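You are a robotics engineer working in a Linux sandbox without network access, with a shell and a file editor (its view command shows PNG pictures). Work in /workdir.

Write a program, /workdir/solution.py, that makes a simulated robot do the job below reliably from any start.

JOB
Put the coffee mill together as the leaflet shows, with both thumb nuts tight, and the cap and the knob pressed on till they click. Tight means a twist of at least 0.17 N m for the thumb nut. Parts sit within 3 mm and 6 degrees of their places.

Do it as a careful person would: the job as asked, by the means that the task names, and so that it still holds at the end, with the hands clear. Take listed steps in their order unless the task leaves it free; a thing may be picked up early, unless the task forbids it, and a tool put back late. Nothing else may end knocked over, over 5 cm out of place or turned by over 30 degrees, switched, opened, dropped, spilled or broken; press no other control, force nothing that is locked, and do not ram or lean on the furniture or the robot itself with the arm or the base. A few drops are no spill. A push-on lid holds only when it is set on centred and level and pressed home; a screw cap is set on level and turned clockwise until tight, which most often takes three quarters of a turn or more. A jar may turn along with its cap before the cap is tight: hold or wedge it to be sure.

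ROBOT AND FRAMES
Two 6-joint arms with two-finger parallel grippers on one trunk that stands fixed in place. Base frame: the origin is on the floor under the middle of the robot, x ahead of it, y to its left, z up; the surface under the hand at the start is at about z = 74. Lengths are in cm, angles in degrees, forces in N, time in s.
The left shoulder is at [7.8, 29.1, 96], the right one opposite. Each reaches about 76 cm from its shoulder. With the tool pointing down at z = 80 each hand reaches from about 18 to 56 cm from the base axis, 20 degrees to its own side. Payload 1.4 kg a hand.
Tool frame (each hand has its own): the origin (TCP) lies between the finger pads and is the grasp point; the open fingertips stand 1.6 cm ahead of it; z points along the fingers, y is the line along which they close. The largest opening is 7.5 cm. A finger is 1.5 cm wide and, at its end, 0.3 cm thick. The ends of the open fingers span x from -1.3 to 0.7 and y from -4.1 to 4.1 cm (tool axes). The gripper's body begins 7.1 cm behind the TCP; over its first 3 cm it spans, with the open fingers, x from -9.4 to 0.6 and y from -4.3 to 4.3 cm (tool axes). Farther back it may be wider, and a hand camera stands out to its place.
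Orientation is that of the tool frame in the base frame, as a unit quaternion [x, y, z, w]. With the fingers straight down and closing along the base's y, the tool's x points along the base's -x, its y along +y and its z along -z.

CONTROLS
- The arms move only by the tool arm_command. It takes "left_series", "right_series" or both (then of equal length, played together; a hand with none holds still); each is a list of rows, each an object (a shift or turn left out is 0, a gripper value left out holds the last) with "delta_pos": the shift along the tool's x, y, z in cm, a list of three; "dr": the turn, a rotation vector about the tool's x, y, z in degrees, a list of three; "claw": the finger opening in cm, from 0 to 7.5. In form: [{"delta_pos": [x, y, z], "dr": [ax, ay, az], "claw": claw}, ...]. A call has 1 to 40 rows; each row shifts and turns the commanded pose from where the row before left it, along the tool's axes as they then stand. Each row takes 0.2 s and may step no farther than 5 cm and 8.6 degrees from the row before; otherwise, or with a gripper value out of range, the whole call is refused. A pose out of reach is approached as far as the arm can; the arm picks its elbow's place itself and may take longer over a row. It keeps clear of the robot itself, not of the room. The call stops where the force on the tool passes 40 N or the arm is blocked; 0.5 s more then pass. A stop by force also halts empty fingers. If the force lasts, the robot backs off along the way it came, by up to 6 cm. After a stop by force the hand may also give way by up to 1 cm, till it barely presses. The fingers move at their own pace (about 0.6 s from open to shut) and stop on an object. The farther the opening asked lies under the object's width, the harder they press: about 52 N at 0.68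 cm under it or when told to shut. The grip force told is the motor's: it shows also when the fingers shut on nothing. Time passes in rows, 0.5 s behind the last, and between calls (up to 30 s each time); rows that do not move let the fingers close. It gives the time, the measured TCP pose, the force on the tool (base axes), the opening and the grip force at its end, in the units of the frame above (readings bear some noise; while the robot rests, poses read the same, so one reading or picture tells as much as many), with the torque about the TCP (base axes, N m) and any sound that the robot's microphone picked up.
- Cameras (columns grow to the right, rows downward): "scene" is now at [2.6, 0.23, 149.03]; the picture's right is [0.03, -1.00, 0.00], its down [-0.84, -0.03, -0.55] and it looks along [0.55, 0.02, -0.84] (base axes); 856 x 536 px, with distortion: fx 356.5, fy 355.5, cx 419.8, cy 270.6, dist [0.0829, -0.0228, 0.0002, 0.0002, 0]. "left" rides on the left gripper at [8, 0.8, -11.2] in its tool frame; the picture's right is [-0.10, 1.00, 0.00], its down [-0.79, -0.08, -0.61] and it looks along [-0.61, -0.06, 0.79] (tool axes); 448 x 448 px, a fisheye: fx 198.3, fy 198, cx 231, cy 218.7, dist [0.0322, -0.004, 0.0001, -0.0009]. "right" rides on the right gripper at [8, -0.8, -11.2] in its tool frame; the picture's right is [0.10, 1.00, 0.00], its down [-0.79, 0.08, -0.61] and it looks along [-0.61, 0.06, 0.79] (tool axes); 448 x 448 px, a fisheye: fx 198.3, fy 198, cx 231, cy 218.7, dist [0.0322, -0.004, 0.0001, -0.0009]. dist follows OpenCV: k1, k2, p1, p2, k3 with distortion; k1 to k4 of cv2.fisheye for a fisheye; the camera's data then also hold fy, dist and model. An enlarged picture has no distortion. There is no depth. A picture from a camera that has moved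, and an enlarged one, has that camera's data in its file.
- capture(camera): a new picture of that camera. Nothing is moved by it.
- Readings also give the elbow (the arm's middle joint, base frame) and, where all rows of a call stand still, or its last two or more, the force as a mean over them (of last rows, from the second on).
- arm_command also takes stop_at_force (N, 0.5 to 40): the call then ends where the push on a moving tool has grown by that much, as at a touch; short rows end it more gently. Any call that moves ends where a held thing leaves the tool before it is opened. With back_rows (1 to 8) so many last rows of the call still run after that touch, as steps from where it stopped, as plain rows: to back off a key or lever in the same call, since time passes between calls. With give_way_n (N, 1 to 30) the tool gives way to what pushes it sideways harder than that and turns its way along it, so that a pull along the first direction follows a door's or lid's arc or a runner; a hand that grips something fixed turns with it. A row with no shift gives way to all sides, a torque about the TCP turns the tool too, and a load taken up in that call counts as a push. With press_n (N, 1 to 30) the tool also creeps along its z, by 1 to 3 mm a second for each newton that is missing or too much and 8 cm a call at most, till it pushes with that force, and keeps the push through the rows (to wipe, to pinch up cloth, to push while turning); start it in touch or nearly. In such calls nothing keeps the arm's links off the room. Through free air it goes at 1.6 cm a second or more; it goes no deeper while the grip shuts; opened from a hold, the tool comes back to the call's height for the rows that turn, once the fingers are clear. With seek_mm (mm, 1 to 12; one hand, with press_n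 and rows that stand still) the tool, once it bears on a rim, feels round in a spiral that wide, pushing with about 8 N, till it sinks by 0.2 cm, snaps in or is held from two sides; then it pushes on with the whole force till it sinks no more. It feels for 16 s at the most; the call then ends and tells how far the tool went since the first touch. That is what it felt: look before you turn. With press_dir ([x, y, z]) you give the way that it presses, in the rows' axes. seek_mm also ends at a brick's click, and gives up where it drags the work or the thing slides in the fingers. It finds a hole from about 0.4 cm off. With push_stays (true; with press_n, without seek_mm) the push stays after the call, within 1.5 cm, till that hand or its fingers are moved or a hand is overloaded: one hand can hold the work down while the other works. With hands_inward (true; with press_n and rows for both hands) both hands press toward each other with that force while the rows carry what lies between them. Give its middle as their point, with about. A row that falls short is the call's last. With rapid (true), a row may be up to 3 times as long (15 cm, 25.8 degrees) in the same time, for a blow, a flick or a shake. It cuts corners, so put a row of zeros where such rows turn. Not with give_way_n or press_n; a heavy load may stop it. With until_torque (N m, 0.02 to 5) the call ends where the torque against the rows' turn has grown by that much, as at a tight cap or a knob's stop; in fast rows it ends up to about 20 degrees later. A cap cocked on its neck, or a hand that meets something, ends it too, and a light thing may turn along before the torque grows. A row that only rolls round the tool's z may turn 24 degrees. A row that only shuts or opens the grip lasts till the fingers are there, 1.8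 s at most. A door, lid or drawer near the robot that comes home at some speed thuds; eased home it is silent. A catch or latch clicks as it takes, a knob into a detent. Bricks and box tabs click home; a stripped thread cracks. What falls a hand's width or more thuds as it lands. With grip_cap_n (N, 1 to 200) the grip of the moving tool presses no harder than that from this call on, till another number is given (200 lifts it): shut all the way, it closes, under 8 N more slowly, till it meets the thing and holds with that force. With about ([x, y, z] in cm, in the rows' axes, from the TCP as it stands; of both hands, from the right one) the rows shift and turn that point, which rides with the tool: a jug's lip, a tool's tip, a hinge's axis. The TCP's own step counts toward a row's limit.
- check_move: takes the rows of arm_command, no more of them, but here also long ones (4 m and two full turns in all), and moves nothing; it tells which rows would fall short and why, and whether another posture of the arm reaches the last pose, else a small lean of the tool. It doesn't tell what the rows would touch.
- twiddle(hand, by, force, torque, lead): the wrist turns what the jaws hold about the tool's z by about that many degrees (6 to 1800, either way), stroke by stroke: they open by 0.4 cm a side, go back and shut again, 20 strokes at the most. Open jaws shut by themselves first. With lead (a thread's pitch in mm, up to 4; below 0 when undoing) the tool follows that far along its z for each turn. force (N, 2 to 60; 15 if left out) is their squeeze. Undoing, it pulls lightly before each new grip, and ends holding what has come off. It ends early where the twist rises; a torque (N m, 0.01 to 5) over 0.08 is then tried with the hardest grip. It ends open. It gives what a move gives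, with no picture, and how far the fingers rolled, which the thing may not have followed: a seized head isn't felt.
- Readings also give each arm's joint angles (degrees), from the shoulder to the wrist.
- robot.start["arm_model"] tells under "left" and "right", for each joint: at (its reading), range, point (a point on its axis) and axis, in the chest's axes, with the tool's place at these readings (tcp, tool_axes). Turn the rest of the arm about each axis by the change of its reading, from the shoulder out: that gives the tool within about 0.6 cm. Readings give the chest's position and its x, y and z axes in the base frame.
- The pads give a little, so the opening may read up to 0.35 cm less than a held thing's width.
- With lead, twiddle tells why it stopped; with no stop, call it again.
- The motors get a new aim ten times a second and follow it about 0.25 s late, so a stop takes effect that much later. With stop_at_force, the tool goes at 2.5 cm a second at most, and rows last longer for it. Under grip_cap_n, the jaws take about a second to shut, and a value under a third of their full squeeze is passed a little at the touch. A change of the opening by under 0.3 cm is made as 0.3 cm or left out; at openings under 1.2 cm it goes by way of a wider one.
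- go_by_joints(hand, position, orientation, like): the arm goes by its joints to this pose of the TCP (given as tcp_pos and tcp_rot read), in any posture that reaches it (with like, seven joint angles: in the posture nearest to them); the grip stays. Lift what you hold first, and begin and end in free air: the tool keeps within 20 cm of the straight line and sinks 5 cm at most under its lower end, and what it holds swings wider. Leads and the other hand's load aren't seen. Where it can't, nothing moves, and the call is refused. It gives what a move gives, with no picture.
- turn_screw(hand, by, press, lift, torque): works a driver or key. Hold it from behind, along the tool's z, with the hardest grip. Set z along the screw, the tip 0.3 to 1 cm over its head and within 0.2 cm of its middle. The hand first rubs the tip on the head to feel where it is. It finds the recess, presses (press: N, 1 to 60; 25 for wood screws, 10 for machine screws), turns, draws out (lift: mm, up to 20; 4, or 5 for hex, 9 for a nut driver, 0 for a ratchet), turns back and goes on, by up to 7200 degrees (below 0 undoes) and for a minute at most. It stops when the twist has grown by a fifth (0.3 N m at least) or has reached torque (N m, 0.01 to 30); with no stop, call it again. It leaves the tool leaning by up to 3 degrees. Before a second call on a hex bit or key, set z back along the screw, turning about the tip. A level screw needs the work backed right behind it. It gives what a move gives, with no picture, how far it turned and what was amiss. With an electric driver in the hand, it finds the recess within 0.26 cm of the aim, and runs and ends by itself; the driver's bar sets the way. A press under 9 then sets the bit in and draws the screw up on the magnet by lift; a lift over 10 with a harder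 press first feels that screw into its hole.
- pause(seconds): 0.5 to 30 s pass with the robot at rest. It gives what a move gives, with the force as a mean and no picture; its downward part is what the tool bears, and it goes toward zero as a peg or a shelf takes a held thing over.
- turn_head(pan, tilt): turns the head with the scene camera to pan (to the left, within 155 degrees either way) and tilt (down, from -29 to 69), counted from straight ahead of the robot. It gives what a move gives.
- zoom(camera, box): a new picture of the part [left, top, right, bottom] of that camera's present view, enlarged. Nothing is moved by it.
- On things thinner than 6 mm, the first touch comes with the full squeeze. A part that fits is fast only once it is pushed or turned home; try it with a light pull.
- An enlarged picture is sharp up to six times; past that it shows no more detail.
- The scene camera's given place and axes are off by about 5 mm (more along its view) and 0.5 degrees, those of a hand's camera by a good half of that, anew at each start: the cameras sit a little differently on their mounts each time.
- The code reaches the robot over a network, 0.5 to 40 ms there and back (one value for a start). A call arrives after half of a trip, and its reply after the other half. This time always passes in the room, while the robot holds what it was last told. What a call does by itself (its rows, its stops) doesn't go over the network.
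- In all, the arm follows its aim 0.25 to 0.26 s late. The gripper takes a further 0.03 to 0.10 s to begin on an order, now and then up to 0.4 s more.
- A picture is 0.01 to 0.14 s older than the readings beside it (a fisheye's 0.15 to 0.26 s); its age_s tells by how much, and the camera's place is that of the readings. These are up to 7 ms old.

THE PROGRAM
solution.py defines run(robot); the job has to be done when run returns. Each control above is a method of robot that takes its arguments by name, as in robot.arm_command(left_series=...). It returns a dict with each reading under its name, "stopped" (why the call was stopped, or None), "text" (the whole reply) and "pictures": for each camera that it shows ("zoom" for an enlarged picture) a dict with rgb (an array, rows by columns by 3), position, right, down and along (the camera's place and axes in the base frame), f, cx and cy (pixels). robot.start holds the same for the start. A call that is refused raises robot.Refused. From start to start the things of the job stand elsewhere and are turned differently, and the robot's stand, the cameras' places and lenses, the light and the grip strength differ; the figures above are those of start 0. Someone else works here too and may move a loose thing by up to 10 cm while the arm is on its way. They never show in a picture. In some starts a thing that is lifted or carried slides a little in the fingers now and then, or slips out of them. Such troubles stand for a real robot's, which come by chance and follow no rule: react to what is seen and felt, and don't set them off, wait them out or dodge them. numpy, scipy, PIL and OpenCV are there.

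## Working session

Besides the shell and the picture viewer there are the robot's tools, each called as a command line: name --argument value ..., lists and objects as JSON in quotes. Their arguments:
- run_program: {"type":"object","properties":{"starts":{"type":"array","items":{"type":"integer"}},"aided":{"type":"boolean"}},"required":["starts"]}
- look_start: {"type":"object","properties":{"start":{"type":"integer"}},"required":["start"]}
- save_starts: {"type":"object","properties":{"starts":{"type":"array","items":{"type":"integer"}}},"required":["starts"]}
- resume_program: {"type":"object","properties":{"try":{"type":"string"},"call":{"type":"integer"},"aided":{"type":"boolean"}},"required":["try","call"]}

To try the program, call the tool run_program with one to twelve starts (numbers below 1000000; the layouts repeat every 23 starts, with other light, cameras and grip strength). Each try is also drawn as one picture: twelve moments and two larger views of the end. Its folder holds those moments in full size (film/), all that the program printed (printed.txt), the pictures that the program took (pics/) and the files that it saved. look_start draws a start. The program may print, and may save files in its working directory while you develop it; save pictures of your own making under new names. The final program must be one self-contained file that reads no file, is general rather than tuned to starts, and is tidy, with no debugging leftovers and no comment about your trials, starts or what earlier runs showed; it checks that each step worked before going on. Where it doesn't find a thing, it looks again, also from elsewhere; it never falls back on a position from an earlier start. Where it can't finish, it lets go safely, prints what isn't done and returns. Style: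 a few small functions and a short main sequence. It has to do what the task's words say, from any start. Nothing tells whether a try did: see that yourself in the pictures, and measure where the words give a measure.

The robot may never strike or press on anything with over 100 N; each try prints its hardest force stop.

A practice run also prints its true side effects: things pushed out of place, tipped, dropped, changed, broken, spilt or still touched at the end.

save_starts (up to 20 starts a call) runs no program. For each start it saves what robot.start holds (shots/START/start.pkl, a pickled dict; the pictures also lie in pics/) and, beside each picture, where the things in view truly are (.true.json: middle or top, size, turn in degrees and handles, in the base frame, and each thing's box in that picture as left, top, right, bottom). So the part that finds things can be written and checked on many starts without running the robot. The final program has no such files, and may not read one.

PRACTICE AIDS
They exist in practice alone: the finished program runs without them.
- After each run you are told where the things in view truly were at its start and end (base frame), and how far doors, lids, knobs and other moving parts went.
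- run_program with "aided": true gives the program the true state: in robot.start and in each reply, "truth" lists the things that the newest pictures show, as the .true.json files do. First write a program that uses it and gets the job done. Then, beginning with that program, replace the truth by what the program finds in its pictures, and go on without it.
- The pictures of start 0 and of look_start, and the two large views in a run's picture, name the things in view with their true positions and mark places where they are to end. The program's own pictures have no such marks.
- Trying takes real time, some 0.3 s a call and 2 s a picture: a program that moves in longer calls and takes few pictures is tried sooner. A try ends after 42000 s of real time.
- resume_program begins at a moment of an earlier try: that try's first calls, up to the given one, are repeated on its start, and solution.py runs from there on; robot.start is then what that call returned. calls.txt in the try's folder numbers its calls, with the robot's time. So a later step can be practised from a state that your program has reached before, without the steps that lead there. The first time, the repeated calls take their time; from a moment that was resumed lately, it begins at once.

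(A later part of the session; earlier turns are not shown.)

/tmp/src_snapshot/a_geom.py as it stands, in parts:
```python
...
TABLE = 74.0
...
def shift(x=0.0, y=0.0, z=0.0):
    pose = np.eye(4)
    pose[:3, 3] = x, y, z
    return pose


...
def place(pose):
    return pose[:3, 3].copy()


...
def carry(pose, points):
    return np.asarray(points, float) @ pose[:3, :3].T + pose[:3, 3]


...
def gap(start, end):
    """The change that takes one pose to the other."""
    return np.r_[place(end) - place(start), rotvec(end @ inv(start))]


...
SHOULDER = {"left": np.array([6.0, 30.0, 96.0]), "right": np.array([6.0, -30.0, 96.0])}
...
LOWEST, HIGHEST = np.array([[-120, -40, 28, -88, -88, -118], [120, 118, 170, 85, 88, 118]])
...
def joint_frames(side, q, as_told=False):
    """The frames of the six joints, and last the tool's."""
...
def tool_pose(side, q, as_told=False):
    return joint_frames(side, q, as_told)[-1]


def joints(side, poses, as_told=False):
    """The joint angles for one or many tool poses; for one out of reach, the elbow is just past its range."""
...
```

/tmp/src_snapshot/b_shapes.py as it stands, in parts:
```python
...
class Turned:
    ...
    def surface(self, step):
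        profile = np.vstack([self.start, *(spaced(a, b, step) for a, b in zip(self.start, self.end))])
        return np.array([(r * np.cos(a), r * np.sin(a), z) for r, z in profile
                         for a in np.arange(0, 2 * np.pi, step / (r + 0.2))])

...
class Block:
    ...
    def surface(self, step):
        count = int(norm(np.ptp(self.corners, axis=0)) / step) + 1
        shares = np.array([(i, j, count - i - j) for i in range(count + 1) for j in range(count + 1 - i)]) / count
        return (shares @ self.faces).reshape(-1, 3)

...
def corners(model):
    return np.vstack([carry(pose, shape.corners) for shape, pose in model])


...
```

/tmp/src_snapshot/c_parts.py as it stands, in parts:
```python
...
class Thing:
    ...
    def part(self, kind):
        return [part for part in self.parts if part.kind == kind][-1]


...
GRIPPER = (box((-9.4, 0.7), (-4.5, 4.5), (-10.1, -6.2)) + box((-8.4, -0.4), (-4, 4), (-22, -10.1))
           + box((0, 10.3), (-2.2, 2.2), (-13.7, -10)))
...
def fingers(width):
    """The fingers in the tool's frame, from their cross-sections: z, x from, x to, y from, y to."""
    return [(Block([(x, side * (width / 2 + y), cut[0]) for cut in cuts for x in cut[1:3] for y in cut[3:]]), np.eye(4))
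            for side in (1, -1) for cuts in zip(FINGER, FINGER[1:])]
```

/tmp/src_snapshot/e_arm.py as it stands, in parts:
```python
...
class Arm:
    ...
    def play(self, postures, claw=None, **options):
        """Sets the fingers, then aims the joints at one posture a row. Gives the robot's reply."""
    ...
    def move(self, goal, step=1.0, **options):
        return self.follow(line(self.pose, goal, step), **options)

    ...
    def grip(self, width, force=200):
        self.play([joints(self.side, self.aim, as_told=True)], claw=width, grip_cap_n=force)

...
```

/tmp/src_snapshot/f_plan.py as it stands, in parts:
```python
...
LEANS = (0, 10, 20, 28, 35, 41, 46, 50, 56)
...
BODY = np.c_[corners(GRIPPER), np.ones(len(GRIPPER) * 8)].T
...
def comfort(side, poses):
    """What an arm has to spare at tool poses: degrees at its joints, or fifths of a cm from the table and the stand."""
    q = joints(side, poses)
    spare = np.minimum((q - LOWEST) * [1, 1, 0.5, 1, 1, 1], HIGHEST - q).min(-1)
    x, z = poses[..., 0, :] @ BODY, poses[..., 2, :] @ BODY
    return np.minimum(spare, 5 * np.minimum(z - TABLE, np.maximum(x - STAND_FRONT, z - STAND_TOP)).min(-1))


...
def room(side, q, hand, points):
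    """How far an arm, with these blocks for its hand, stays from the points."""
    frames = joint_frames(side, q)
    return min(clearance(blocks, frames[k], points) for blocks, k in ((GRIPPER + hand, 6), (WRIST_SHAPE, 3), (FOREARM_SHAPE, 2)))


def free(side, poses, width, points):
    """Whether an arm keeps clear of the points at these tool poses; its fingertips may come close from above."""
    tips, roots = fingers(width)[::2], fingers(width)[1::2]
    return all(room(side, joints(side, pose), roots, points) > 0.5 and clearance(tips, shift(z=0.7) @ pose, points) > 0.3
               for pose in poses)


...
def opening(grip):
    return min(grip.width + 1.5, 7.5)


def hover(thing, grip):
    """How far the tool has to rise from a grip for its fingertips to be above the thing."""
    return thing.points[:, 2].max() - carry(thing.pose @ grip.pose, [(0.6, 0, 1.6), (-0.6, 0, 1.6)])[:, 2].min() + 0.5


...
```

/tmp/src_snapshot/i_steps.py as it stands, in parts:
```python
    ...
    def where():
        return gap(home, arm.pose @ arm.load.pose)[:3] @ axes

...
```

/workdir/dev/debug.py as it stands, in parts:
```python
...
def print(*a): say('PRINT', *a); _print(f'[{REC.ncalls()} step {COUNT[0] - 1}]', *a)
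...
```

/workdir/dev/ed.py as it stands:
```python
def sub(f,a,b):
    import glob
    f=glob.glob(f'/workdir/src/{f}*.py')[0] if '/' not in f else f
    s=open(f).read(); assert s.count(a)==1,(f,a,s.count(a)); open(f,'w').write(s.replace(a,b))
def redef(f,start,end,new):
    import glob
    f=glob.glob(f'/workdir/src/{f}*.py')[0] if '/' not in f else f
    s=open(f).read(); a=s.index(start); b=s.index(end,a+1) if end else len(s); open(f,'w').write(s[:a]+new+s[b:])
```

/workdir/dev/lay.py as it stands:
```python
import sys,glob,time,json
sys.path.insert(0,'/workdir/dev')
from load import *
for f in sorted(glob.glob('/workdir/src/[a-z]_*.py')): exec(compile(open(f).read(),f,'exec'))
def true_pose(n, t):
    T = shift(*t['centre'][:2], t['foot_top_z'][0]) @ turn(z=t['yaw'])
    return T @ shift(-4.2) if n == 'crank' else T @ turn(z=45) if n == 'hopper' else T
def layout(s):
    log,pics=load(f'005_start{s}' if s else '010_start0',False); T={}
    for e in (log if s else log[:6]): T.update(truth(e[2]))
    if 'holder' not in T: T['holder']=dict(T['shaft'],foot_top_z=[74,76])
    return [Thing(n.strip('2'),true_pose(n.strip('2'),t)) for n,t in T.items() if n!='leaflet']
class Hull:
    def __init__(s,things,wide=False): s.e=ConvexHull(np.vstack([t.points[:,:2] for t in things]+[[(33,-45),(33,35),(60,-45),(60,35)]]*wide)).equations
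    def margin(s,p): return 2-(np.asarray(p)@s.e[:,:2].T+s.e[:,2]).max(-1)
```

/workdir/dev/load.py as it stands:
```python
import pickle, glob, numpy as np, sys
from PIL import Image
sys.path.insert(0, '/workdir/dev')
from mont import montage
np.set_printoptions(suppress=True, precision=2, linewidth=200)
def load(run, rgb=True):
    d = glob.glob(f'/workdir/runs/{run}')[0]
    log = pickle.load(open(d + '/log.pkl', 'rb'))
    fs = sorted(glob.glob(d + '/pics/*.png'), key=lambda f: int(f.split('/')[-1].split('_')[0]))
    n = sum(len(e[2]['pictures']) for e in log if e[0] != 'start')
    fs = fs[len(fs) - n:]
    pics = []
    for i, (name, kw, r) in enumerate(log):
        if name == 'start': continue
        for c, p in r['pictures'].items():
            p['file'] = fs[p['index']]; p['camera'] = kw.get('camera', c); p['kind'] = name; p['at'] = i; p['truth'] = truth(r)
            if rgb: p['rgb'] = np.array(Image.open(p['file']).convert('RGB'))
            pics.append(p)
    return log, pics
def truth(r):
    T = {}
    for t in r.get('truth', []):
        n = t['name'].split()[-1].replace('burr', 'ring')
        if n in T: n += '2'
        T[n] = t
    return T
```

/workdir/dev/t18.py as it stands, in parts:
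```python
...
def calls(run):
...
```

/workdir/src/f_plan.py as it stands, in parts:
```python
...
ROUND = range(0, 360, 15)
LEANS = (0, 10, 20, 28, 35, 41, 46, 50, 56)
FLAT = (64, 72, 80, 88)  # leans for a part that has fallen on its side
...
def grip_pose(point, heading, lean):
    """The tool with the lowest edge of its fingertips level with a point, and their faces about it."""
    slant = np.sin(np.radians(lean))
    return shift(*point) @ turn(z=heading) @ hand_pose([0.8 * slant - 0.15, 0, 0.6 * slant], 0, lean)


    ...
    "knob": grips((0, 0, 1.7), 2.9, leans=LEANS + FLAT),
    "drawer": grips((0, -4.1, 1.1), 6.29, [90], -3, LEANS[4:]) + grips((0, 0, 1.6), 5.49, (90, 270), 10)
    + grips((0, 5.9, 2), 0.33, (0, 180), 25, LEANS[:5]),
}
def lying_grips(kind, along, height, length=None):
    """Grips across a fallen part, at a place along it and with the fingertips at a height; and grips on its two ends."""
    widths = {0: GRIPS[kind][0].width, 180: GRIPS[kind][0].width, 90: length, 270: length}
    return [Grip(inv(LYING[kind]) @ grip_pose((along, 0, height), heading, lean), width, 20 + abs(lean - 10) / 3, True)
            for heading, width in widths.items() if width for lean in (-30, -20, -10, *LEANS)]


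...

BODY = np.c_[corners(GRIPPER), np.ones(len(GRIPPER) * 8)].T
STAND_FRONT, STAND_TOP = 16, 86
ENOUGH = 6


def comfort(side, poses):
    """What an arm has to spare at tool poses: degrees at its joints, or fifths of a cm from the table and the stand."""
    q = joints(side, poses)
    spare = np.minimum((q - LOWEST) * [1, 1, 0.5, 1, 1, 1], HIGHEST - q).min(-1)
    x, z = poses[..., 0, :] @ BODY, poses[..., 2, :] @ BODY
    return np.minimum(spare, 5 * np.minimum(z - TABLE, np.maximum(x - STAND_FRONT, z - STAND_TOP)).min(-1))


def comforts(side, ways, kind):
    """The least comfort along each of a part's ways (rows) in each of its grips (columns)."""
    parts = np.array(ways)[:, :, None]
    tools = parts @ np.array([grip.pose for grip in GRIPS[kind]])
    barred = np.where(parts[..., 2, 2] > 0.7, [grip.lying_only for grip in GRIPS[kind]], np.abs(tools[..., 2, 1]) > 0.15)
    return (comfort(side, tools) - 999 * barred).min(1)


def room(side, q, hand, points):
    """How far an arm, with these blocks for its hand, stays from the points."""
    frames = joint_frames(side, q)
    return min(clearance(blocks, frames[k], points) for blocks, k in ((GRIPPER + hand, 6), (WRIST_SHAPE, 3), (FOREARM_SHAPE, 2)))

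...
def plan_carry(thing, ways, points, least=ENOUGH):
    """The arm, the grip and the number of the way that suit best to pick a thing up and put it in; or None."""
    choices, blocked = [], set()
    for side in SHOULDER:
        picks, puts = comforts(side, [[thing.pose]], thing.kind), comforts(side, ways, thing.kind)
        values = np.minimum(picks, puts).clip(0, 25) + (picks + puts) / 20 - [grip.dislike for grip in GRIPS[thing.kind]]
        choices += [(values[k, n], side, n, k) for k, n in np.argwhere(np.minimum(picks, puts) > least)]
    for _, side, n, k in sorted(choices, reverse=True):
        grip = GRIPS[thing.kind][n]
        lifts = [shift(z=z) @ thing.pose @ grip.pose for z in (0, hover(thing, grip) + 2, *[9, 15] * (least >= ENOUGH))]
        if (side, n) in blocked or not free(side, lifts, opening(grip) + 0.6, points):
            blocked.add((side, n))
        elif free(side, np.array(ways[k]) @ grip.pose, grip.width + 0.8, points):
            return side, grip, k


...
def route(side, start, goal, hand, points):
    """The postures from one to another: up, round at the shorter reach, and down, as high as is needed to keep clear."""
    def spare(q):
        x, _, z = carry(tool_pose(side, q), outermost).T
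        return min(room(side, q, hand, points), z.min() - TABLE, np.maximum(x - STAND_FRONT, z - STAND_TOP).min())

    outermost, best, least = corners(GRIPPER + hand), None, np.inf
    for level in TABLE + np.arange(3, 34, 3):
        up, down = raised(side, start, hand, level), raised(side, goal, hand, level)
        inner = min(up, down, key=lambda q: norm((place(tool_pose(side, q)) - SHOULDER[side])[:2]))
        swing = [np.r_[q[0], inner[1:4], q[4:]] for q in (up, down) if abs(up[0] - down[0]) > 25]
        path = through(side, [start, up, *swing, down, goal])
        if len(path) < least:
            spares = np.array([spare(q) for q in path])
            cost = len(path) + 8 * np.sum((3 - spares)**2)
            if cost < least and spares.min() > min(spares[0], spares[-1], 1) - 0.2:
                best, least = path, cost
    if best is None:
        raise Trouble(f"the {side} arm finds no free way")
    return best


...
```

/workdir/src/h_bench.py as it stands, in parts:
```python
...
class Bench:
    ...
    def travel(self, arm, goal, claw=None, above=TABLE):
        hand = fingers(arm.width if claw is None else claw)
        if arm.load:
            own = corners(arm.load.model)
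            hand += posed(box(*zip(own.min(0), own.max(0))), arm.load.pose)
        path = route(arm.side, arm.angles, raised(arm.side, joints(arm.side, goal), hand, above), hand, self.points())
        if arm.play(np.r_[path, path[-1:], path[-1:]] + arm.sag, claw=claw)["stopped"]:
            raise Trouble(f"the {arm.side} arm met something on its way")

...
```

View /workdir/tmp/b.png

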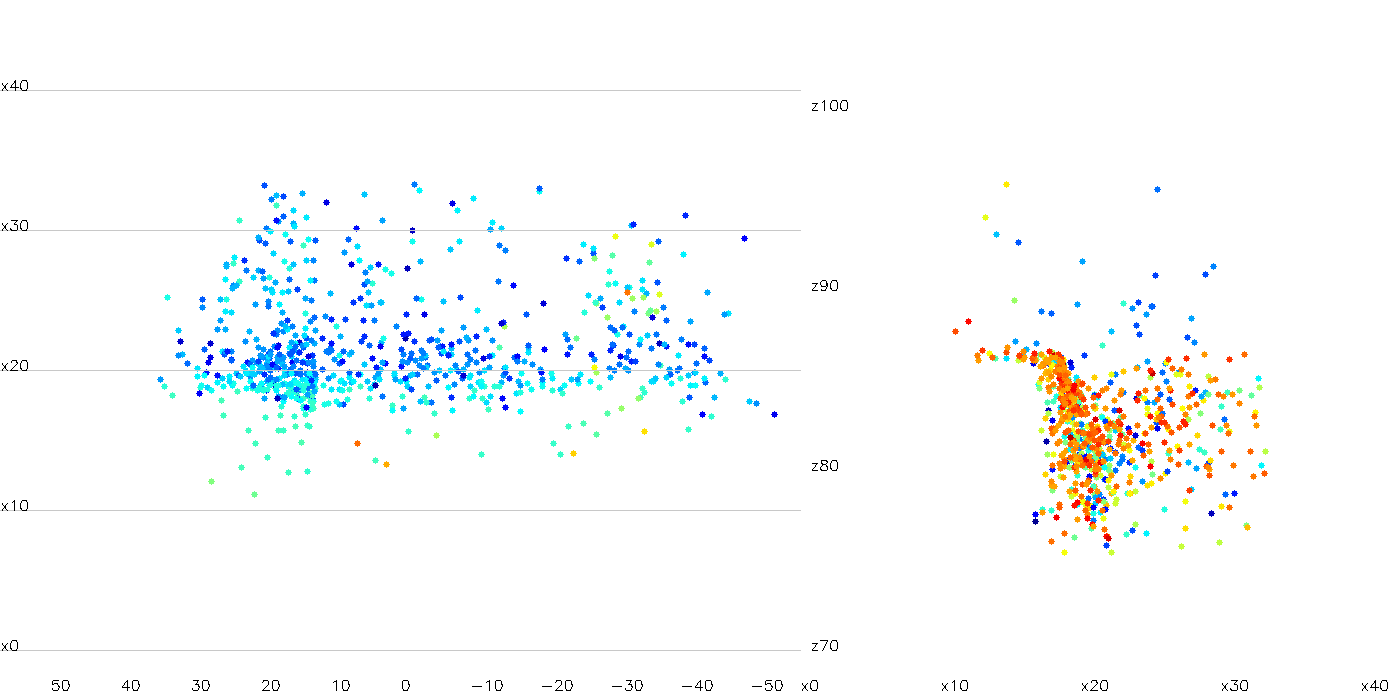

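```bash
cd /workdir/dev; cat > t26.py <<'E'
from lay import *
from scipy.optimize import least_squares
B,OK=pickle.load(open('/workdir/tmp/bound.pkl','rb'))
H=np.vstack([surface(fingers(4),.7),surface(GRIPPER,1.2)])
def D(P,F,T,H=H):
    X=P[:,0,:3]@H.T+P[:,0,3:]-F; Z=P[:,2,:3]@H.T+P[:,2,3:]-T
    d=np.hypot(X.clip(0),Z.clip(0))+np.maximum(X,Z).clip(None,0); return d.min(1),d.argmin(1)
r=least_squares(lambda p:D(B,*p[:2])[0]-p[2],[15,85,1],loss='cauchy',f_scale=.3); print(r.x)
d,k=D(B,*r.x[:2]); d-=r.x[2]; print(np.percentile(d,[1,10,25,50,75,90,95,99]))
for lo,hi in((-1,2),(-6,-1),(-10.2,-6),(-14,-10.2),(-23,-14)):
    for sx in (-1,1):
        m=(H[k,2]>lo)&(H[k,2]<=hi)&((H[k,0]+.1)*sx>0); 
        if m.sum(): print(lo,hi,sx,m.sum(),np.percentile(d[m],[10,50,90]))
print('ok',np.percentile(D(OK,*r.x[:2])[0]-r.x[2],[0,.5,1,5]))
for T,e in sorted(zip(B[d>1.3],d[d>1.3]),key=lambda a:joints('right',a[0])[0])[::2]:
    q=joints('right',T); fr=joint_frames('right',q); print(q.round().astype(int),round(e,1),place(fr[2]).round().astype(int),place(fr[3]).round().astype(int),place(T).round().astype(int))
E
python t26.py
```

```text
[ 43.22 112.02 -26.57]
[-1.96 -0.83 -0.49 -0.    0.19  0.61  2.29  6.75]
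-1 2 -1 81 [-0.1   0.1   0.62]
-1 2 1 143 [-0.13  0.21  1.38]
-6 -1 -1 112 [-0.06  0.13  0.35]
-6 -1 1 179 [-0.14  0.04  2.25]
-10.2 -6 -1 12 [-0.45 -0.01  0.82]
-10.2 -6 1 191 [-0.94 -0.72 -0.03]
-14 -10.2 1 61 [-1.96 -0.97 -0.24]
ok [-7.13 -3.47 -2.37  0.03]
[-45 -50 163  34 -38 -43] 1.9 [ -7 -17 113] [ 11 -35 109] [ 23 -36  89]
[-33 -29 135  73  -1  11] 7.1 [ -3 -24 119] [ 18 -38 118] [ 16 -35  94]
[-26 -24 161  23 -10 -25] 2.2 [ -2 -26 120] [ 17 -35 106] [ 22 -37  82]
[-21 -25 140  47   0   6] 5.5 [ -2 -27 120] [ 21 -36 115] [ 24 -37  91]
[-20 -12 136  67  -5  11] 3.2 [  3 -29 122] [ 25 -37 113] [ 18 -32  90]
[-18 -22 141  47   2  14] 4.9 [ -1 -28 121] [ 22 -35 114] [ 24 -35  90]
[-14 -25 141  45   2  10] 6.1 [ -3 -28 120] [ 21 -34 115] [ 25 -35  91]
[-11 -32 152  27   5   5] 6.0 [ -6 -28 118] [ 18 -32 111] [ 27 -35  89]
[-10 -21 149  40   3  26] 3.1 [ -1 -29 121] [ 21 -33 110] [ 23 -32  86]
[ -8 -10 140  49  -1  11] 4.1 [  3 -30 122] [ 26 -33 111] [ 22 -31  87]
[ -6 -14 146  36   2  18] 4.5 [  1 -30 122] [ 24 -32 110] [ 25 -31  85]
[ -4 -37 147  41  25  30] 6.3 [ -8 -29 117] [ 17 -31 114] [ 25 -36  92]
[ -3  -1 145  35   0   2] 4.9 [  7 -30 122] [ 27 -31 106] [ 23 -31  82]
[  1 -25 140  51   3  18] 5.4 [ -3 -30 120] [ 21 -30 115] [ 23 -29  91]
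[  2 -23 147  36   7  21] 5.7 [ -2 -30 120] [ 21 -29 112] [ 26 -30  87]
[  3 -13 149  31   3  15] 4.9 [  2 -30 122] [ 23 -29 108] [ 25 -29  84]
[  5 -30 142  59   4  25] 3.6 [ -5 -31 119] [ 20 -29 115] [ 20 -28  91]
[  6 -22 139  48   1   6] 6.5 [ -2 -31 120] [ 22 -28 115] [ 24 -28  90]
[  8 -27 135  64   0   5] 6.0 [ -4 -31 120] [ 21 -28 118] [ 20 -28  93]
[ 11 -14 141  44   0   4] 5.5 [  2 -31 122] [ 25 -26 112] [ 24 -26  87]
[ 22  -2 145  37   1  -5] 2.3 [  7 -30 122] [ 25 -22 107] [ 22 -24  82]
[ 34 -13 150  35   4  23] 1.4 [  3 -32 122] [ 20 -20 108] [ 20 -20  84]
[ 37 -12 147  33   2   5] 1.8 [  3 -32 122] [ 20 -19 109] [ 21 -19  84]
[ 44 -29 151  28  -2  -3] 2.5 [ -2 -38 119] [ 15 -21 111] [ 21 -15  88]
[ 68  42  86  53   4 -63] 1.3 [ 14 -12 116] [ 22   9 105] [26  5 81]
[ 77 -27 138  81  12 -40] 7.4 [  4 -40 120] [  9 -15 116] [ 14 -24  95]
[84 11 97 71 26 89] 8.3 [  7 -23 122] [  9   2 120] [13  2 95]
```

```bash
cd /workdir/dev; sed -i 's/\[15,85,1\],loss/[15,85,.5],bounds=([0,0,0],[30,100,3]),loss/; s/\[::2\]:$/[::3]:/' t26.py; python t26.py
```

```text
[16.59 85.66  0.  ]
[-1.99 -1.03 -0.53 -0.01  0.14  0.41  2.73  7.63]
-1 2 -1 85 [-0.05  0.05  0.4 ]
-1 2 1 138 [-0.1   0.15  4.14]
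-6 -1 -1 110 [-0.07  0.11  0.31]
-6 -1 1 168 [-0.12  0.02  0.2 ]
-10.2 -6 -1 11 [-0.43 -0.15  0.91]
-10.2 -6 1 203 [-1.08 -0.89  0.1 ]
-14 -10.2 1 64 [-1.98 -1.05 -0.27]
ok [-7.34 -3.66 -2.35  0.01]
[-45 -50 163  34 -38 -43] 1.7 [ -7 -17 113] [ 11 -35 109] [ 23 -36  89]
[-31 -21 144  49   2  23] 1.7 [  0 -26 121] [ 20 -38 112] [ 20 -37  88]
[-21 -25 140  47   0   6] 6.9 [ -2 -27 120] [ 21 -36 115] [ 24 -37  91]
[-19 -19 146  64  -8  32] 1.3 [  0 -28 121] [ 22 -36 111] [ 16 -28  89]
[-14 -25 141  45   2  10] 7.8 [ -3 -28 120] [ 21 -34 115] [ 25 -35  91]
[-11 -42 153  26   5   0] 6.4 [ -9 -27 116] [ 15 -32 112] [ 28 -36  92]
[ -8 -10 140  49  -1  11] 4.6 [  3 -30 122] [ 26 -33 111] [ 22 -31  87]
[ -6 -30 144  44  10  23] 7.6 [ -5 -29 119] [ 19 -31 114] [ 25 -33  91]
[ -3  -1 145  35   0   2] 5.1 [  7 -30 122] [ 27 -31 106] [ 23 -31  82]
[  1 -21 148  32   5  14] 6.7 [ -2 -30 121] [ 22 -30 111] [ 26 -30  87]
[  3 -13 149  31   3  15] 5.5 [  2 -30 122] [ 23 -29 108] [ 25 -29  84]
[  5 -19 144  42   3  19] 6.9 [ -1 -31 121] [ 23 -28 112] [ 24 -28  88]
[  8 -27 135  64   0   5] 6.5 [ -4 -31 120] [ 21 -28 118] [ 20 -28  93]
[ 16 -17 138  52   1   5] 5.0 [  1 -32 121] [ 24 -25 114] [ 22 -25  89]
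[ 34 -13 150  35   4  23] 1.6 [  3 -32 122] [ 20 -20 108] [ 20 -20  84]
[ 44 -29 151  28  -2  -3] 3.2 [ -2 -38 119] [ 15 -21 111] [ 21 -15  88]
[ 77 -27 138  81  12 -40] 7.2 [  4 -40 120] [  9 -15 116] [ 14 -24  95]
[ 96   4 114  38  54  62] 7.8 [  6 -26 122] [  3  -2 116] [13  6 97]
```

```bash
cd /workdir/dev; cat >> t26.py <<'E'
print('-----')
from load import load
log=pickle.load(open('/workdir/runs/031_start9/log.pkl','rb')); calls=[e for e in log if e[0] not in('note','start')]
for c in (594,606,608,618,636):
    e=calls[c-1][2]; P=shift(*e['left_tcp_pos']); P[:3,:3]=Rotation.from_quat(e['left_tcp_rot']).as_matrix(); dd,kk=D(P[None],16.6,85.7); print(c,place(P),dd,H[kk],comfort('left',P))
m=(d>1.2)&(np.abs(B[:,1,3]+30)<12)
def D2(P):
    W=np.einsum('nij,kj->nki',P[:,:3,:3],H)+P[:,None,:3,3]-SHOULDER['right']; r=np.where(W[...,2]<6,norm(W[...,:2],axis=-1),99); k=r.argmin(1); return r.min(1),H[k],W[np.arange(len(P)),k]
r,h,w=D2(B[m]); print(np.percentile(r,[0,10,50,90,100])); print(np.median(h,0),np.percentile(w,[10,50,90],axis=0)); print('ok',np.percentile(D2(OK)[0],[0,.2,1,5]))
dd=D(OK,16.6,85.7)[0]; print('ok but inside: y',np.percentile(OK[dd<-2,1,3],[0,50,90,100]))
E
python t26.py | sed -n '/-----/,$p'; grep -n "^def surface" -A12 ../src/b_shapes.py; grep -n "^def clearance" -A12 ../src/b_shapes.py;  grep -n "def surface" -A8 ../src/b_shapes.py | sed -n 10,22p
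```

```text
-----
594 [ 20.53 -30.51  79.1 ] [-0.31] [[-5.12 -3.94 -4.01]] -0.06506612621393337
606 [ 20.6  -30.6   78.82] [-0.31] [[-4.24 -4.34 -5.  ]] 0.48791672778710726
608 [ 20.5  -30.53  79.01] [-0.37] [[-5.12 -3.94 -4.01]] 0.6128177736011011
618 [ 22.26 -30.58  79.31] [1.13] [[-3.68 -4.74 -6.  ]] 0.7549098543578125
636 [ 22.7  -30.68  79.31] [1.45] [[-3.68 -4.74 -6.  ]] 1.3186373452497868
[2.75 4.39 5.58 6.06 9.41]
[ 10.3  -2.2 -13.7] [[ 2.25 -3.06 -1.29]
 [ 4.95  1.02  0.85]
 [ 5.88  3.45  5.65]]
ok [3.   4.51 5.96 9.16]
ok but inside: y [-54.57 -52.09 -45.54 -35.85]
123:def surface(model, step=0.6):
124-    """Points all over a model, about a step apart."""
125-    points = np.vstack([carry(pose, shape.surface(step)) for shape, pose in model])
126-    return points[np.unique(np.round(points / (0.7 * step)), axis=0, return_index=True)[1]]
127-
128-
129-def clearance(blocks, pose, points):
130-    """How far the nearest point stays from a model of blocks at a pose; 3 cm at the most."""
131-    points, least = carry(inv(pose), points), 3.0
132-    for block, local in blocks:
133-        own = carry(inv(local), points)
134-        own = own[((own > block.corners.min(0) - least) & (own < block.corners.max(0) + least)).all(1)]
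135-        least = (own @ block.planes[:, :3].T + block.planes[:, 3]).max(1).min(initial=least)
129:def clearance(blocks, pose, points):
130-    """How far the nearest point stays from a model of blocks at a pose; 3 cm at the most."""
131-    points, least = carry(inv(pose), points), 3.0
132-    for block, local in blocks:
133-        own = carry(inv(local), points)
134-        own = own[((own > block.corners.min(0) - least) & (own < block.corners.max(0) + least)).all(1)]
135-        least = (own @ block.planes[:, :3].T + block.planes[:, 3]).max(1).min(initial=least)
136-    return least
137-
138-
--
74:    def surface(self, step):
75-        count = int(norm(np.ptp(self.corners, axis=0)) / step) + 1
76-        shares = np.array([(i, j, count - i - j) for i in range(count + 1) for j in range(count + 1 - i)]) / count
77-        return (shares @ self.faces).reshape(-1, 3)
78-
79-    def hides(self, points, rays):
80-        closing = rays @ self.planes[:, :3].T + 1e-12
81-        way = -(points @ self.planes[:, :3].T + self.planes[:, 3]) / closing
82-        return np.where(closing < 0, way, 0).max(1).clip(0) < np.where(closing > 0, way, np.inf).min(1)
--
123:def surface(model, step=0.6):
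124-    """Points all over a model, about a step apart."""
```

```bash
cd /workdir/dev; cat > t27.py <<'E'
from lay import *
log=pickle.load(open('/workdir/runs/031_start9/log.pkl','rb')); calls=[e for e in log if e[0] not in('note','start')]
H=np.vstack([surface(fingers(3),.7),surface(GRIPPER,1.2)])
for c in (594,608,618,621,636):
    name,kw,e=calls[c-1]; print(c,name,len(kw.get('left_series',[])),kw.get('left_series',[])[:3])
    P=shift(*e['left_tcp_pos']); P[:3,:3]=Rotation.from_quat(e['left_tcp_rot']).as_matrix(); q=joints('left',P,True); fr=joint_frames('left',q,True)
    print('  q',q.round(),'elbow',place(fr[2]).round(),'wrist',place(fr[3]).round(),'x',P[:3,0],'z',P[:3,2],'cam',carry(P,(10.3,0,-12)).round())
    print('  next',calls[c][0])
E
python t27.py | cut -c1-330; grep -n "go_by_joints" ../runs/031_start9/calls.txt | head -5 | cut -c1-250
```

```text
594 arm_command 16 [{'delta_pos': [-0.32, -0.06, -0.04], 'dr': [-0.47, -0.21, -0.15]}, {'delta_pos': [0.61, 0.34, 0.61], 'dr': [0.58, 0.07, 0.3]}, {'delta_pos': [-0.25, -0.28, 0.08], 'dr': [-0.55, -0.1, -0.31]}]
  q [-73.  78.  26.  45.  18.  27.] elbow [ 14.   3. 101.] wrist [ 21. -21. 101.] x [ 0.21  0.78 -0.59] z [-0.16 -0.56 -0.81] cam [ 25. -16.  83.]
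  next go_by_joints
608 arm_command 40 [{'delta_pos': [0.19, -0.52, -0.11], 'dr': [0.42, 1.09, -0.18]}, {'delta_pos': [-0.43, -0.1, -0.94], 'dr': [0.08, 0.16, -0.06]}, {'delta_pos': [-0.93, -0.27, -2.22], 'dr': [0.19, 0.38, -0.14]}]
  q [-73.  77.  29.  42.  18.  27.] elbow [ 14.   3. 102.] wrist [ 21. -21. 101.] x [ 0.21  0.78 -0.59] z [-0.16 -0.57 -0.81] cam [ 25. -16.  83.]
  next go_by_joints
618 arm_command 30 [{'claw': 7.5}, {'delta_pos': [0.04, -0.35, -0.2], 'dr': [0.27, 0.69, -0.2]}, {'delta_pos': [-0.44, -0.09, -0.93], 'dr': [0.08, 0.16, -0.06]}]
  q [-72.  76.  30.  41.  17.  26.] elbow [ 14.   4. 102.] wrist [ 22. -20. 101.] x [ 0.2   0.78 -0.6 ] z [-0.12 -0.59 -0.8 ] cam [ 26. -16.  83.]
  next go_by_joints
621 arm_command 40 [{'delta_pos': [0.28, -0.28, -0.04], 'dr': [-0.12, 0.87, -0.39]}, {'delta_pos': [-0.44, -0.06, -0.93], 'dr': [0.09, 0.18, -0.06]}, {'delta_pos': [-0.95, -0.18, -2.21], 'dr': [0.2, 0.42, -0.14]}]
  q [-72.  75.  31.  39.  17.  26.] elbow [ 14.   4. 103.] wrist [ 22. -20. 101.] x [ 0.19  0.77 -0.6 ] z [-0.11 -0.6  -0.8 ] cam [ 26. -16.  83.]
  next go_by_joints
636 arm_command 30 [{'claw': 7.5}, {'delta_pos': [0.16, -0.47, -0.14], 'dr': [0.41, 1.09, -0.15]}, {'delta_pos': [-0.44, -0.05, -0.92], 'dr': [0.08, 0.16, -0.05]}]
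  q [-72.  76.  31.  40.  17.  26.] elbow [ 15.   4. 102.] wrist [ 22. -20. 101.] x [ 0.19  0.77 -0.61] z [-0.1 -0.6 -0.8] cam [ 26. -16.  83.]
  next go_by_joints
595:595 1545.6 s go_by_joints
597:597 1547.1 s go_by_joints
599:599 1548.5 s go_by_joints
601:601 1550.0 s go_by_joints
604:604 1551.7 s go_by_joints
```

```bash
cd /workdir/dev; cat > /tmp/e.py <<'E'
import sys; sys.path.insert(0,'/workdir/dev')
from ed import *
sub('f_','LEANS = (0, 10, 20, 28, 35, 41, 46, 50, 56)','LEANS = (-20, -10, 0, 10, 20, 28, 35, 41, 46, 50, 56)')
sub('f_','0, 0.6 * slant]','0, 0.6 * abs(slant)]')
sub('f_','LEANS[4:]','LEANS[-5:]')
sub('f_','LEANS[:5]','LEANS[:-4]')
sub('f_','(-30, -20, -10, *LEANS)','(-30, *LEANS)')
redef('f_','BODY = np.c_','def comforts','''BODY = np.c_[corners(GRIPPER), np.ones(len(GRIPPER) * 8)].T
FLANKS = np.transpose([(x, side * y, z, 1) for side in (1, -1) for share in np.linspace(0, 1, 5)
                       for back, y, z in [(1 - share) * np.array([-0.6, 3, 1.6]) + share * np.array([-9, 5.5, -8])] for x in (back, 0.7)])
STAND_FRONT, STAND_TOP, ARM_FOOT = 16.5, 85.7, 6
ENOUGH = 6


def berth(side, poses):
    """How far (cm) a hand stays from the table, the robot's stand and its own arm's foot."""
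    body, flanks = poses[..., :3, :] @ BODY, poses[..., :3:2, :] @ FLANKS
    x, y, z = np.moveaxis(body, -2, 0)
    foot = np.maximum(np.hypot(x - SHOULDER[side][0], y - SHOULDER[side][1]), z - SHOULDER[side][2]) - ARM_FOOT
    stand = [np.maximum(part[..., 0, :] - STAND_FRONT, part[..., -1, :] - STAND_TOP) for part in (body, flanks)]
    return np.min([gaps.min(-1) for gaps in (z - TABLE, foot, *stand)], 0)


def comfort(side, poses):
    """What an arm has to spare at tool poses: degrees at its joints, or fifths of a cm of its berth."""
    q = joints(side, poses)
    spare = np.array(np.minimum((q - LOWEST) * [1, 1, 0.5, 1, 1, 1], HIGHEST - q).min(-1))
    spare[spare > 0] = np.minimum(spare[spare > 0], 5 * berth(side, poses[spare > 0]))
    return spare


''')
E
python /tmp/e.py; cat > t28.py <<'E'
from lay import *
P=pickle.load(open(glob.glob('/workdir/runs/032*/probe.pkl')[0],'rb'))
T=np.array([p[1] for p in P]); c=comfort('right',T); kind=np.array(['body' if 'body' in p[2] else 'other' if 'other arm' in p[2] else 'ok' if 'every' in p[2] else 'joint' for p in P]); q=joints('right',T)
for lo,hi in((-99,-10),(-10,-5),(-5,0),(0,1),(1,2),(2,4),(4,6),(6,10),(10,99)): print(lo,hi,Counter(kind[(c>lo)&(c<=hi)].tolist()))
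for k in np.flatnonzero((c>1)&(kind!='ok'))[:30]: print(kind[k],q[k].round().astype(int),c[k].round(1),place(T[k]).round().astype(int))
E
python t28.py; cat lay.py | head -20
```

```text
-99 -10 Counter({'body': 545, 'ok': 30, 'joint': 2, 'other': 1})
-10 -5 Counter({'body': 119, 'ok': 26, 'other': 5, 'joint': 2})
-5 0 Counter({'body': 90, 'ok': 87, 'other': 1})
0 1 Counter({'ok': 68, 'other': 7, 'body': 5})
1 2 Counter({'ok': 69, 'other': 12, 'body': 6})
2 4 Counter({'ok': 146, 'body': 9, 'other': 7})
4 6 Counter({'ok': 172, 'other': 8, 'joint': 1})
6 10 Counter({'ok': 304, 'other': 35, 'body': 2, 'joint': 1})
10 99 Counter({'ok': 1254, 'other': 82, 'body': 3, 'joint': 1})
body [  74   62   51   68   -5 -105] 1.2 [22 18 80]
body [ 69  43  85  53   4 -65] 2.4 [26  6 81]
other [ 82  16 101  20  25  24] 36.4 [18 16 96]
other [83 22 74 73 27 68] 11.5 [ 14   9 100]
other [90 25 91 24 42 38] 29.9 [15 19 96]
body [ 70  41  88  50  -4 -83] 3.9 [23  8 81]
other [85 24 83 72 27 88] 13.3 [13  8 94]
body [ 24 -10 156  35   9 -82] 2.1 [ 22 -30  82]
body [ 97   5 113  39  55  63] 22.7 [13  6 97]
other [ 92  14  90  74  14 -97] 10.9 [13  5 99]
body [86 13 95 72 26 91] 12.8 [12  3 95]
other [89 20 94 63 41 86] 21.7 [14  6 93]
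other [ 83  29  77  75  18 -85] 9.8 [20  8 96]
body [ 59   6 122  52   0   6] 1.3 [ 18 -10  88]
other [90 29 83 66 40 87] 18.8 [13 10 93]
joint [-78 -23 130  73  -9  92] 12.4 [ 16 -46  96]
body [ 66 -18 152   5   0  -1] 1.1 [17 -4 88]
other [82 43 39 80  6 19] 4.6 [ 13  16 100]
other [85 44 67 59 59 79] 13.8 [22 17 92]
joint [-90 -17 117  79  -7  99] 5.7 [ 12 -51 100]
body [ 77  30 101  51  11 -78] 3.7 [21  3 84]
body [100  -9 142  36  59  78] 3.3 [14 -6 90]
joint [  86   18   95   67   -1 -112] 6.0 [13  6 93]
body [-49 -28 135  74   0   1] 10.6 [ 12 -37  94]
other [84 16 91 41 27 36] 31.4 [16 13 98]
body [-37 -21 163  20 -13 -34] 2.4 [ 20 -39  81]
body [-48 -38 148  70   2  93] 1.5 [ 16 -35  90]
body [ 48   8 140  30  -4 -67] 2.7 [ 23 -15  80]
body [-88 -39 135  72 -40 -72] 1.3 [ 14 -43  97]
other [80 26 73 40  7  8] 22.6 [ 16  20 101]
import sys,glob,time,json
sys.path.insert(0,'/workdir/dev')
from load import *
for f in sorted(glob.glob('/workdir/src/[a-z]_*.py')): exec(compile(open(f).read(),f,'exec'))
def true_pose(n, t):
    T = shift(*t['centre'][:2], t['foot_top_z'][0]) @ turn(z=t['yaw'])
    return T @ shift(-4.2) if n == 'crank' else T @ turn(z=45) if n == 'hopper' else T
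def layout(s):
    log,pics=load(f'005_start{s}' if s else '010_start0',False); T={}
    for e in (log if s else log[:6]): T.update(truth(e[2]))
    if 'holder' not in T: T['holder']=dict(T['shaft'],foot_top_z=[74,76])
    return [Thing(n.strip('2'),true_pose(n.strip('2'),t)) for n,t in T.items() if n!='leaflet']
class Hull:
    def __init__(s,things,wide=False): s.e=ConvexHull(np.vstack([t.points[:,:2] for t in things]+[[(33,-45),(33,35),(60,-45),(60,35)]]*wide)).equations
    def margin(s,p): return 2-(np.asarray(p)@s.e[:,:2].T+s.e[:,2]).max(-1)
```

```bash
cd /workdir/dev; cat > /tmp/e.py <<'E'
import sys; sys.path.insert(0,'/workdir/dev')
from ed import *
redef('f_','FLANKS = ','ENOUGH = 6','''FLANKS = np.vstack([np.linspace((x0, side * y0, z0, 1), (x1, side * y1, z1, 1), 6) for side in (1, -1)
                    for x0, y0, z0, x1, y1, z1 in [(-0.6, 3, 1.6, -9, 5.5, -8), (0.7, 3, 1.6, 0.7, 5.5, -8), (2, 3, -10, 9, 2, -10)]]).T
STAND_FRONT, STAND_TOP, ARM_FOOT = 16.7, 85.9, 6
ACROSS = 78  # the swing at which an arm would meet the other one
''')
sub('f_','''    spare = np.array(np.minimum((q - LOWEST) * [1, 1, 0.5, 1, 1, 1], HIGHEST - q).min(-1))
''','''    spare = np.minimum((q - LOWEST) * [1, 1, 0.5, 1, 1, 1], HIGHEST - q).min(-1)
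    spare = np.array(np.minimum(spare, ACROSS + np.sign(SHOULDER[side][1]) * q[..., 0]))
''')
sub('f_','''        if (side, n) in blocked or not free(side, lifts, opening(grip) + 0.6, points):''','''        if (side, n) in blocked or comfort(side, lifts[:2]).min() < least or not free(side, lifts, opening(grip) + 0.6, points):''')
sub('f_','''        lifts = [shift(z=z) @ thing.pose @ grip.pose for z in (0, hover(thing, grip) + 2, *[9, 15] * (least >= ENOUGH))]''','''        lifts = [shift(z=z) for z in (0, hover(thing, grip) + 2.5, *[9, 15] * (least >= ENOUGH))] @ thing.pose @ grip.pose''')
redef('f_','''    def spare(q):
        x, _, z''','    for level in TABLE + np.arange(3, 34, 3)','''    def spare(q):
        pose = tool_pose(side, q)
        return min(room(side, q, hand, points), berth(side, pose), carry(pose, corners(hand))[:, 2].min() - TABLE)

    best, least = None, np.inf
''')
sub('h_','''        if arm.play(np.r_[path, path[-1:], path[-1:]] + arm.sag, claw=claw)["stopped"]:
            raise''','''        stopped = arm.play(np.r_[path, path[-1:], path[-1:]] + arm.sag, claw=claw)["stopped"]
        if stopped or norm(gap(arm.pose, tool_pose(arm.side, path[-1]))[:3]) > 3.5:
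            if berth(arm.side, arm.pose) < 3:
                arm.move(shift(2, 0, 2) @ arm.pose)
            raise''')
E
python /tmp/e.py; python t28.py | head -24; sed -n 1,200p ../src/g_find.py
```

```text
-99 -10 Counter({'body': 387, 'other': 64, 'ok': 45, 'joint': 3})
-10 -5 Counter({'body': 217, 'ok': 56, 'other': 50, 'joint': 2})
-5 0 Counter({'ok': 169, 'body': 164, 'other': 37})
0 1 Counter({'ok': 85, 'body': 3, 'other': 2})
1 2 Counter({'ok': 82, 'body': 6, 'other': 2})
2 4 Counter({'ok': 186, 'other': 2, 'body': 1})
4 6 Counter({'ok': 199, 'joint': 1, 'other': 1})
6 10 Counter({'ok': 337})
10 99 Counter({'ok': 997, 'joint': 1, 'body': 1})
body [  74   62   51   68   -5 -105] 1.7 [22 18 80]
body [ 69  43  85  53   4 -65] 2.5 [26  6 81]
joint [-78 -23 130  73  -9  92] 12.4 [ 16 -46  96]
joint [-90 -17 117  79  -7  99] 5.7 [ 12 -51 100]
body [-49 -28 135  74   0   1] 10.6 [ 12 -37  94]
body [-37 -21 163  20 -13 -34] 2.0 [ 20 -39  81]
body [-48 -38 148  70   2  93] 1.5 [ 16 -35  90]
body [-88 -39 135  72 -40 -72] 1.3 [ 14 -43  97]
body [-71 -39 161  11   9   8] 1.3 [ 12 -53  89]
body [ 76  48  71  21 -47 -41] 1.5 [ 9 28 89]
other [ 75  44  54  49 -43 -46] 2.9 [11 25 98]
other [ 76  46  51  83   1 104] 1.8 [13 17 93]
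other [ 77  54  31  65 -28 -39] 1.3 [14 26 98]
other [ 72  38  64  74 -11 111] 6.0 [13 17 95]
other [ 75  55  47  48 -45 -51] 3.2 [12 27 92]
# ---------------------------------------------------------------- finding things on the table


def overview(robot, skew):
    """One large picture of the table, put together from six enlarged ones of the head's camera."""
    robot.turn_head(pan=0, tilt=58)
    pose = camera_pose(robot.capture(camera="scene")["pictures"]["scene"])
    whole = {"rgb": np.zeros((840, 2020, 3), np.uint8), "f": 1000, "cx": 1010, "cy": 430}
    for x, y in itertools.product((-0.66, 0.66, 0), (-0.21, 0.19)):
        tile = zoom(robot, "scene", pose, carry(pose, [[x, y - 0.235, 1], [x, y + 0.235, 1]]))
        warp = lens_matrix(whole) @ (inv(pose) @ camera_pose(tile))[:3, :3] @ inv(lens_matrix(tile))
        cv2.warpPerspective(tile["rgb"], warp, (2020, 840), whole["rgb"], borderMode=cv2.BORDER_TRANSPARENT)
    return Picture(whole, skew @ pose)


def lens_matrix(data):
    return np.array([[data["f"], 0, data["cx"]], [0, data["f"], data["cy"]], [0, 0, 1]])


def silhouette(picture, shapes, low=(0, 0), size=None):
    """The pixels that the shapes cover, in the whole picture or in a part of it."""
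    canvas = np.zeros((picture.size if size is None else size)[::-1], np.uint8)
    for shape, pose in shapes:
        for piece in shape.pieces:
            pixels = 8 * (picture.pixels(carry(pose, piece)) - low)
            cv2.fillConvexPoly(canvas, cv2.convexHull(pixels.astype(np.int32)), 1, shift=3)
    return canvas


def disc(radius):
    return cv2.getStructuringElement(cv2.MORPH_ELLIPSE, (2 * radius + 1,) * 2)


def opened(mask, radius):
    return cv2.morphologyEx(np.uint8(mask), cv2.MORPH_OPEN, disc(radius))


def closed(mask, radius):
    return cv2.morphologyEx(np.uint8(mask), cv2.MORPH_CLOSE, disc(radius))


class Table:
    """The table's top: the smallest rectangle around some points on it."""

    def __init__(self, points):
        self.sides = ConvexHull(cv2.boxPoints(cv2.minAreaRect(np.float32(points)))).equations

    def margin(self, spots):
        return -(np.asarray(spots) @ self.sides[:, :2].T + self.sides[:, 2]).max(-1)


TINTS = {"case": (0.53, 0.3, -0.7), "lid": (0.56, 0.35, -0.8), "drawer": (0.3, 0.36, -0.45), "holder": (0.22, 0.35, -0.2),
         "knob": (0.22, 0.35, 0), "hopper": (0.36, 0.78, -0.85), "nut": (0.37, 0.82, -0.9), "cap": (0.3, 0.7, -0.75),
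         "ring": (0.02, 0, -1.1), "crank": (0.02, 0, -1.35), "shaft": (0.04, 0, -0.7), "spacer": (0.06, 0.1, -0.4),
         "leaflet": (0, 0, 0.3)}  # against the table, as logarithms: red over green, green over blue, and brightness
FOUND = 0.48  # the least rating
TURNS = {"case": range(0, 90, 8), "holder": range(0, 90, 10), "hopper": range(0, 180, 8), "crank": range(0, 360, 8),
         "drawer": range(0, 360, 10), "leaflet": range(-70, 71, 10)}


class View:
    """A picture of the table, with masks of the coloured things, the grey things and the print on it."""

    def __init__(self, picture, table=None):
        self.picture, self.hidden = picture, []
        self.tints = np.log(picture.smooth + 5) @ np.float32([[1, 0, 1 / 3], [-1, 1, 1 / 3], [0, -1, 1 / 3]])
        spots = picture.on_level(np.moveaxis(np.indices(picture.size[::-1])[::-1], 0, -1), TABLE)[..., :2]
        ahead, warmth, light = (np.abs(spots - [48, 0]) < [22, 40]).all(-1), self.tints[..., :2].sum(-1), self.tints[..., 2]
        plain = (steps(light, 0.8) < 0.018) & (steps(warmth, 2) < 0.012)
        warmth -= np.median(warmth[ahead & plain & (warmth < 0.6)])
        regions = cv2.connectedComponents(opened(plain & (np.abs(cv2.blur(warmth, (7, 7))) < 0.11), 5))[1]
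        sizes = np.bincount(regions[ahead], minlength=2)[1:]
        self.table = table or Table(spots[np.isin(regions, 1 + np.flatnonzero(sizes >= 0.15 * sizes.max()))])
        self.open = np.float32(self.table.margin(spots[::4, ::4]) > -1.5).repeat(4, 0).repeat(4, 1)
        dark, coloured = cv2.morphologyEx(light, cv2.MORPH_CLOSE, np.ones((70, 70))) - light > 0.9, warmth > 0.42
        grey = closed(dark | (steps(light, 0.8) > 0.04), 4) & ~coloured
        self.masks = {kind: coloured if tint[0] > 0.1 else grey for kind, tint in TINTS.items()}
        self.masks["leaflet"] = opened(closed((steps(light, 0.8) > 0.025) | coloured, 30) * self.open, 50)

    def marks(self, kind):
        """For each pixel: 1 if it may show such a thing, -1 if not, and 0 if it is hidden or off the table."""
        return np.where(self.masks[kind], self.open, -self.open)

    def hide(self, shapes):
        self.open *= 1 - cv2.dilate(silhouette(self.picture, shapes), disc(3))
        self.hidden += shapes

    def stencil(self, thing):
        """Where a thing's box begins in the picture, the pixels of it that the thing covers, and a band around them."""
        pixels = self.picture.pixels(corners(thing.shapes)).clip(-200, self.picture.size + 50)
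        low, high = np.array([pixels.min(0) - 12, pixels.max(0) + 12], int)
        away = cv2.distanceTransform(1 - silhouette(self.picture, thing.shapes, low, high - low), cv2.DIST_L2, 3)
        return low, away == 0, (away > 2) & (away < 11)

    def match(self, thing, marks, reach):
        """Shifts a thing within a reach (pixels) to where its shape suits the marks best, and gives the score."""
        low, inside, band = self.stencil(thing)
        weights = np.float32(inside - band * min(1.0, inside.sum() / (band.sum() + 1)))
        scores = cv2.matchTemplate(cut(marks, low - reach, np.add(inside.shape[::-1], 2 * reach)), weights, cv2.TM_CCORR)
        middle = corners(thing.shapes).mean(0)
        moved = self.picture.on_level(self.picture.pixels(middle) + cv2.minMaxLoc(scores)[3] - reach, middle[2])
        thing.pose = shift(*moved - middle) @ thing.pose
        return scores.max() / min(inside.sum() + 1, 30000)

    def rate(self, thing):
        """Fits a thing to the edges, and tells how well (up to 1) its edges, its shape and its colour agree."""
        marks = self.marks(thing.kind)
        self.match(thing, marks, 10)
        spread = [1, 1, 0.1, 1, 1, 3] if thing.kind == "leaflet" else [0.3, 0.3, 0.02, 0.1, 0.1, 5]
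        fit = locate(thing.model, thing.pose, self.picture, spread, self.hidden)
        thing.pose = fit.pose
        low, inside, band = self.stencil(thing)
        tints, shown, marks = (cut(image, low, inside.shape[::-1]) for image in (self.tints, self.open, marks))
        own, beside = inside & (shown > 0), band & (marks < 0)
        if not own.any() or not beside.any():
            return 0
        off = np.median(tints[own], axis=0) - np.median(tints[beside], axis=0) - TINTS[thing.kind]
        shape = (marks[inside].mean() - marks[band].mean()) / 2 * (inside.sum() / own.sum())**0.5
        return (fit.share + shape) / 2 - np.sum((off * [1.6, 0.8, 0.25])**2)

    def candidates(self, kind, rest):
        """Rated things of a kind, at rest in one way, from the patches of marks that look most like that."""
        def good_turns(spot, size=(0, 0)):
            things = [Thing(kind, standing(*spot[:2], angle) @ rest) for angle in turns]
            reach = np.maximum(size, max(self.stencil(things[0])[1].shape)) // 2
            return leading([(self.match(thing, marks, reach), thing) for thing in things], 0.2)

        marks, found = self.marks(kind), []
        own = corners(posed(MODEL[kind], rest))
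        middle, turns = (own.min(0) + own.max(0)) / 2, ROUND if tilt(rest) else TURNS.get(kind, [0])
        rest = shift(*-middle[:2]) @ rest
        for left, top, width, height, area in cv2.connectedComponentsWithStats(opened(marks > 0, 2))[2][1:]:
            spot = self.picture.on_level([left + width / 2, top + height / 2], TABLE + middle[2])
            if area > 0.15 * self.stencil(Thing(kind, standing(*spot[:2]) @ rest))[1].sum():
                found.append(good_turns(spot, [width, height])[0])
        things = [thing for _, rough in leading(found, 0.6)[:4] for _, thing in good_turns(place(rough.pose @ inv(rest)))]
        return [(self.rate(thing), thing) for thing in things]


def leading(scored, within):
    """Those pairs of a score and a thing that come within so much of the best, the best first."""
    scored = sorted(scored, key=lambda pair: -pair[0])
    return [pair for pair in scored if pair[0] > scored[0][0] - within]


def cut(image, low, size):
    return cv2.warpAffine(image, np.c_[np.eye(2), -low], tuple(size))


def steps(image, blur):
    """How steeply an image changes at its sharp edges; soft shadows count for little."""
    steep = np.hypot(*np.gradient(cv2.GaussianBlur(image, (0, 0), blur)))
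    return cv2.morphologyEx(steep, cv2.MORPH_TOPHAT, disc(int(3 + 2 * blur)))


def alike(thing, other):
    change = gap(thing.pose, other.pose)
    return thing.kind == other.kind and norm(change[:3]) < 1.2 and norm(change[3:]) < 45


def find(view, kinds, fallen=False, known=(), doubted=()):
    """The best-rated things of these kinds in a view, which then hides them. Known things stay unless better ones show."""
    rests = [(kind, np.eye(4)) for kind in sorted(set(kinds) - {"shaft"})]
    rests += [(kind, LYING[kind]) for kind in LYING if fallen and kind in kinds]
    rated = [(score - 0.03 * lying(thing) - 0.12 * sum(alike(thing, other) for other in doubted), thing)
             for rest in rests for score, thing in view.candidates(*rest)]
    found, kinds = [], list(kinds)
    for score, thing in leading(rated + [(FOUND + 0.12, thing) for thing in known], 1):
        if score > FOUND and thing.kind in kinds and all(KDTree(other.points).query(thing.points)[0].mean() > 1.2 for other in found):
            found.append(thing)
            kinds.remove(thing.kind)
            view.hide(thing.shapes)
    return found


def face_case(case, pictures):
    """Gives the case the quarter turn with which its edges and its yellow name plate suit the pictures best."""
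    def support(angle, picture):
        fit = locate(case.model, case.pose @ turn(z=angle), picture, [0.5, 0.5, 0.5, 0.5, 0.5, 2])
        points = carry(fit.pose, [(x, -5.82, z) for x in np.linspace(-2, 2, 9) for z in (6.4, 5.6)])
        pixels = picture.pixels(points).astype(int)
        if len(in_sight(points, place(picture.pose), posed(case.model, fit.pose))) < len(points) or (pixels % picture.size != pixels).any():
            return fit.count * (fit.share - 0.4)
        plate, wood = np.median((np.log(picture.smooth[pixels[:, 1], pixels[:, 0]] + 5) @ [-1, 2, -1]).reshape(-1, 2), axis=0)
        return fit.count * (fit.share - 0.4 + np.clip(plate - wood - 0.35, -0.1, 0.3))

    case.pose = case.pose @ turn(z=max(ROUND[::6], key=lambda angle: sum(support(angle, picture) for picture in pictures)))
```

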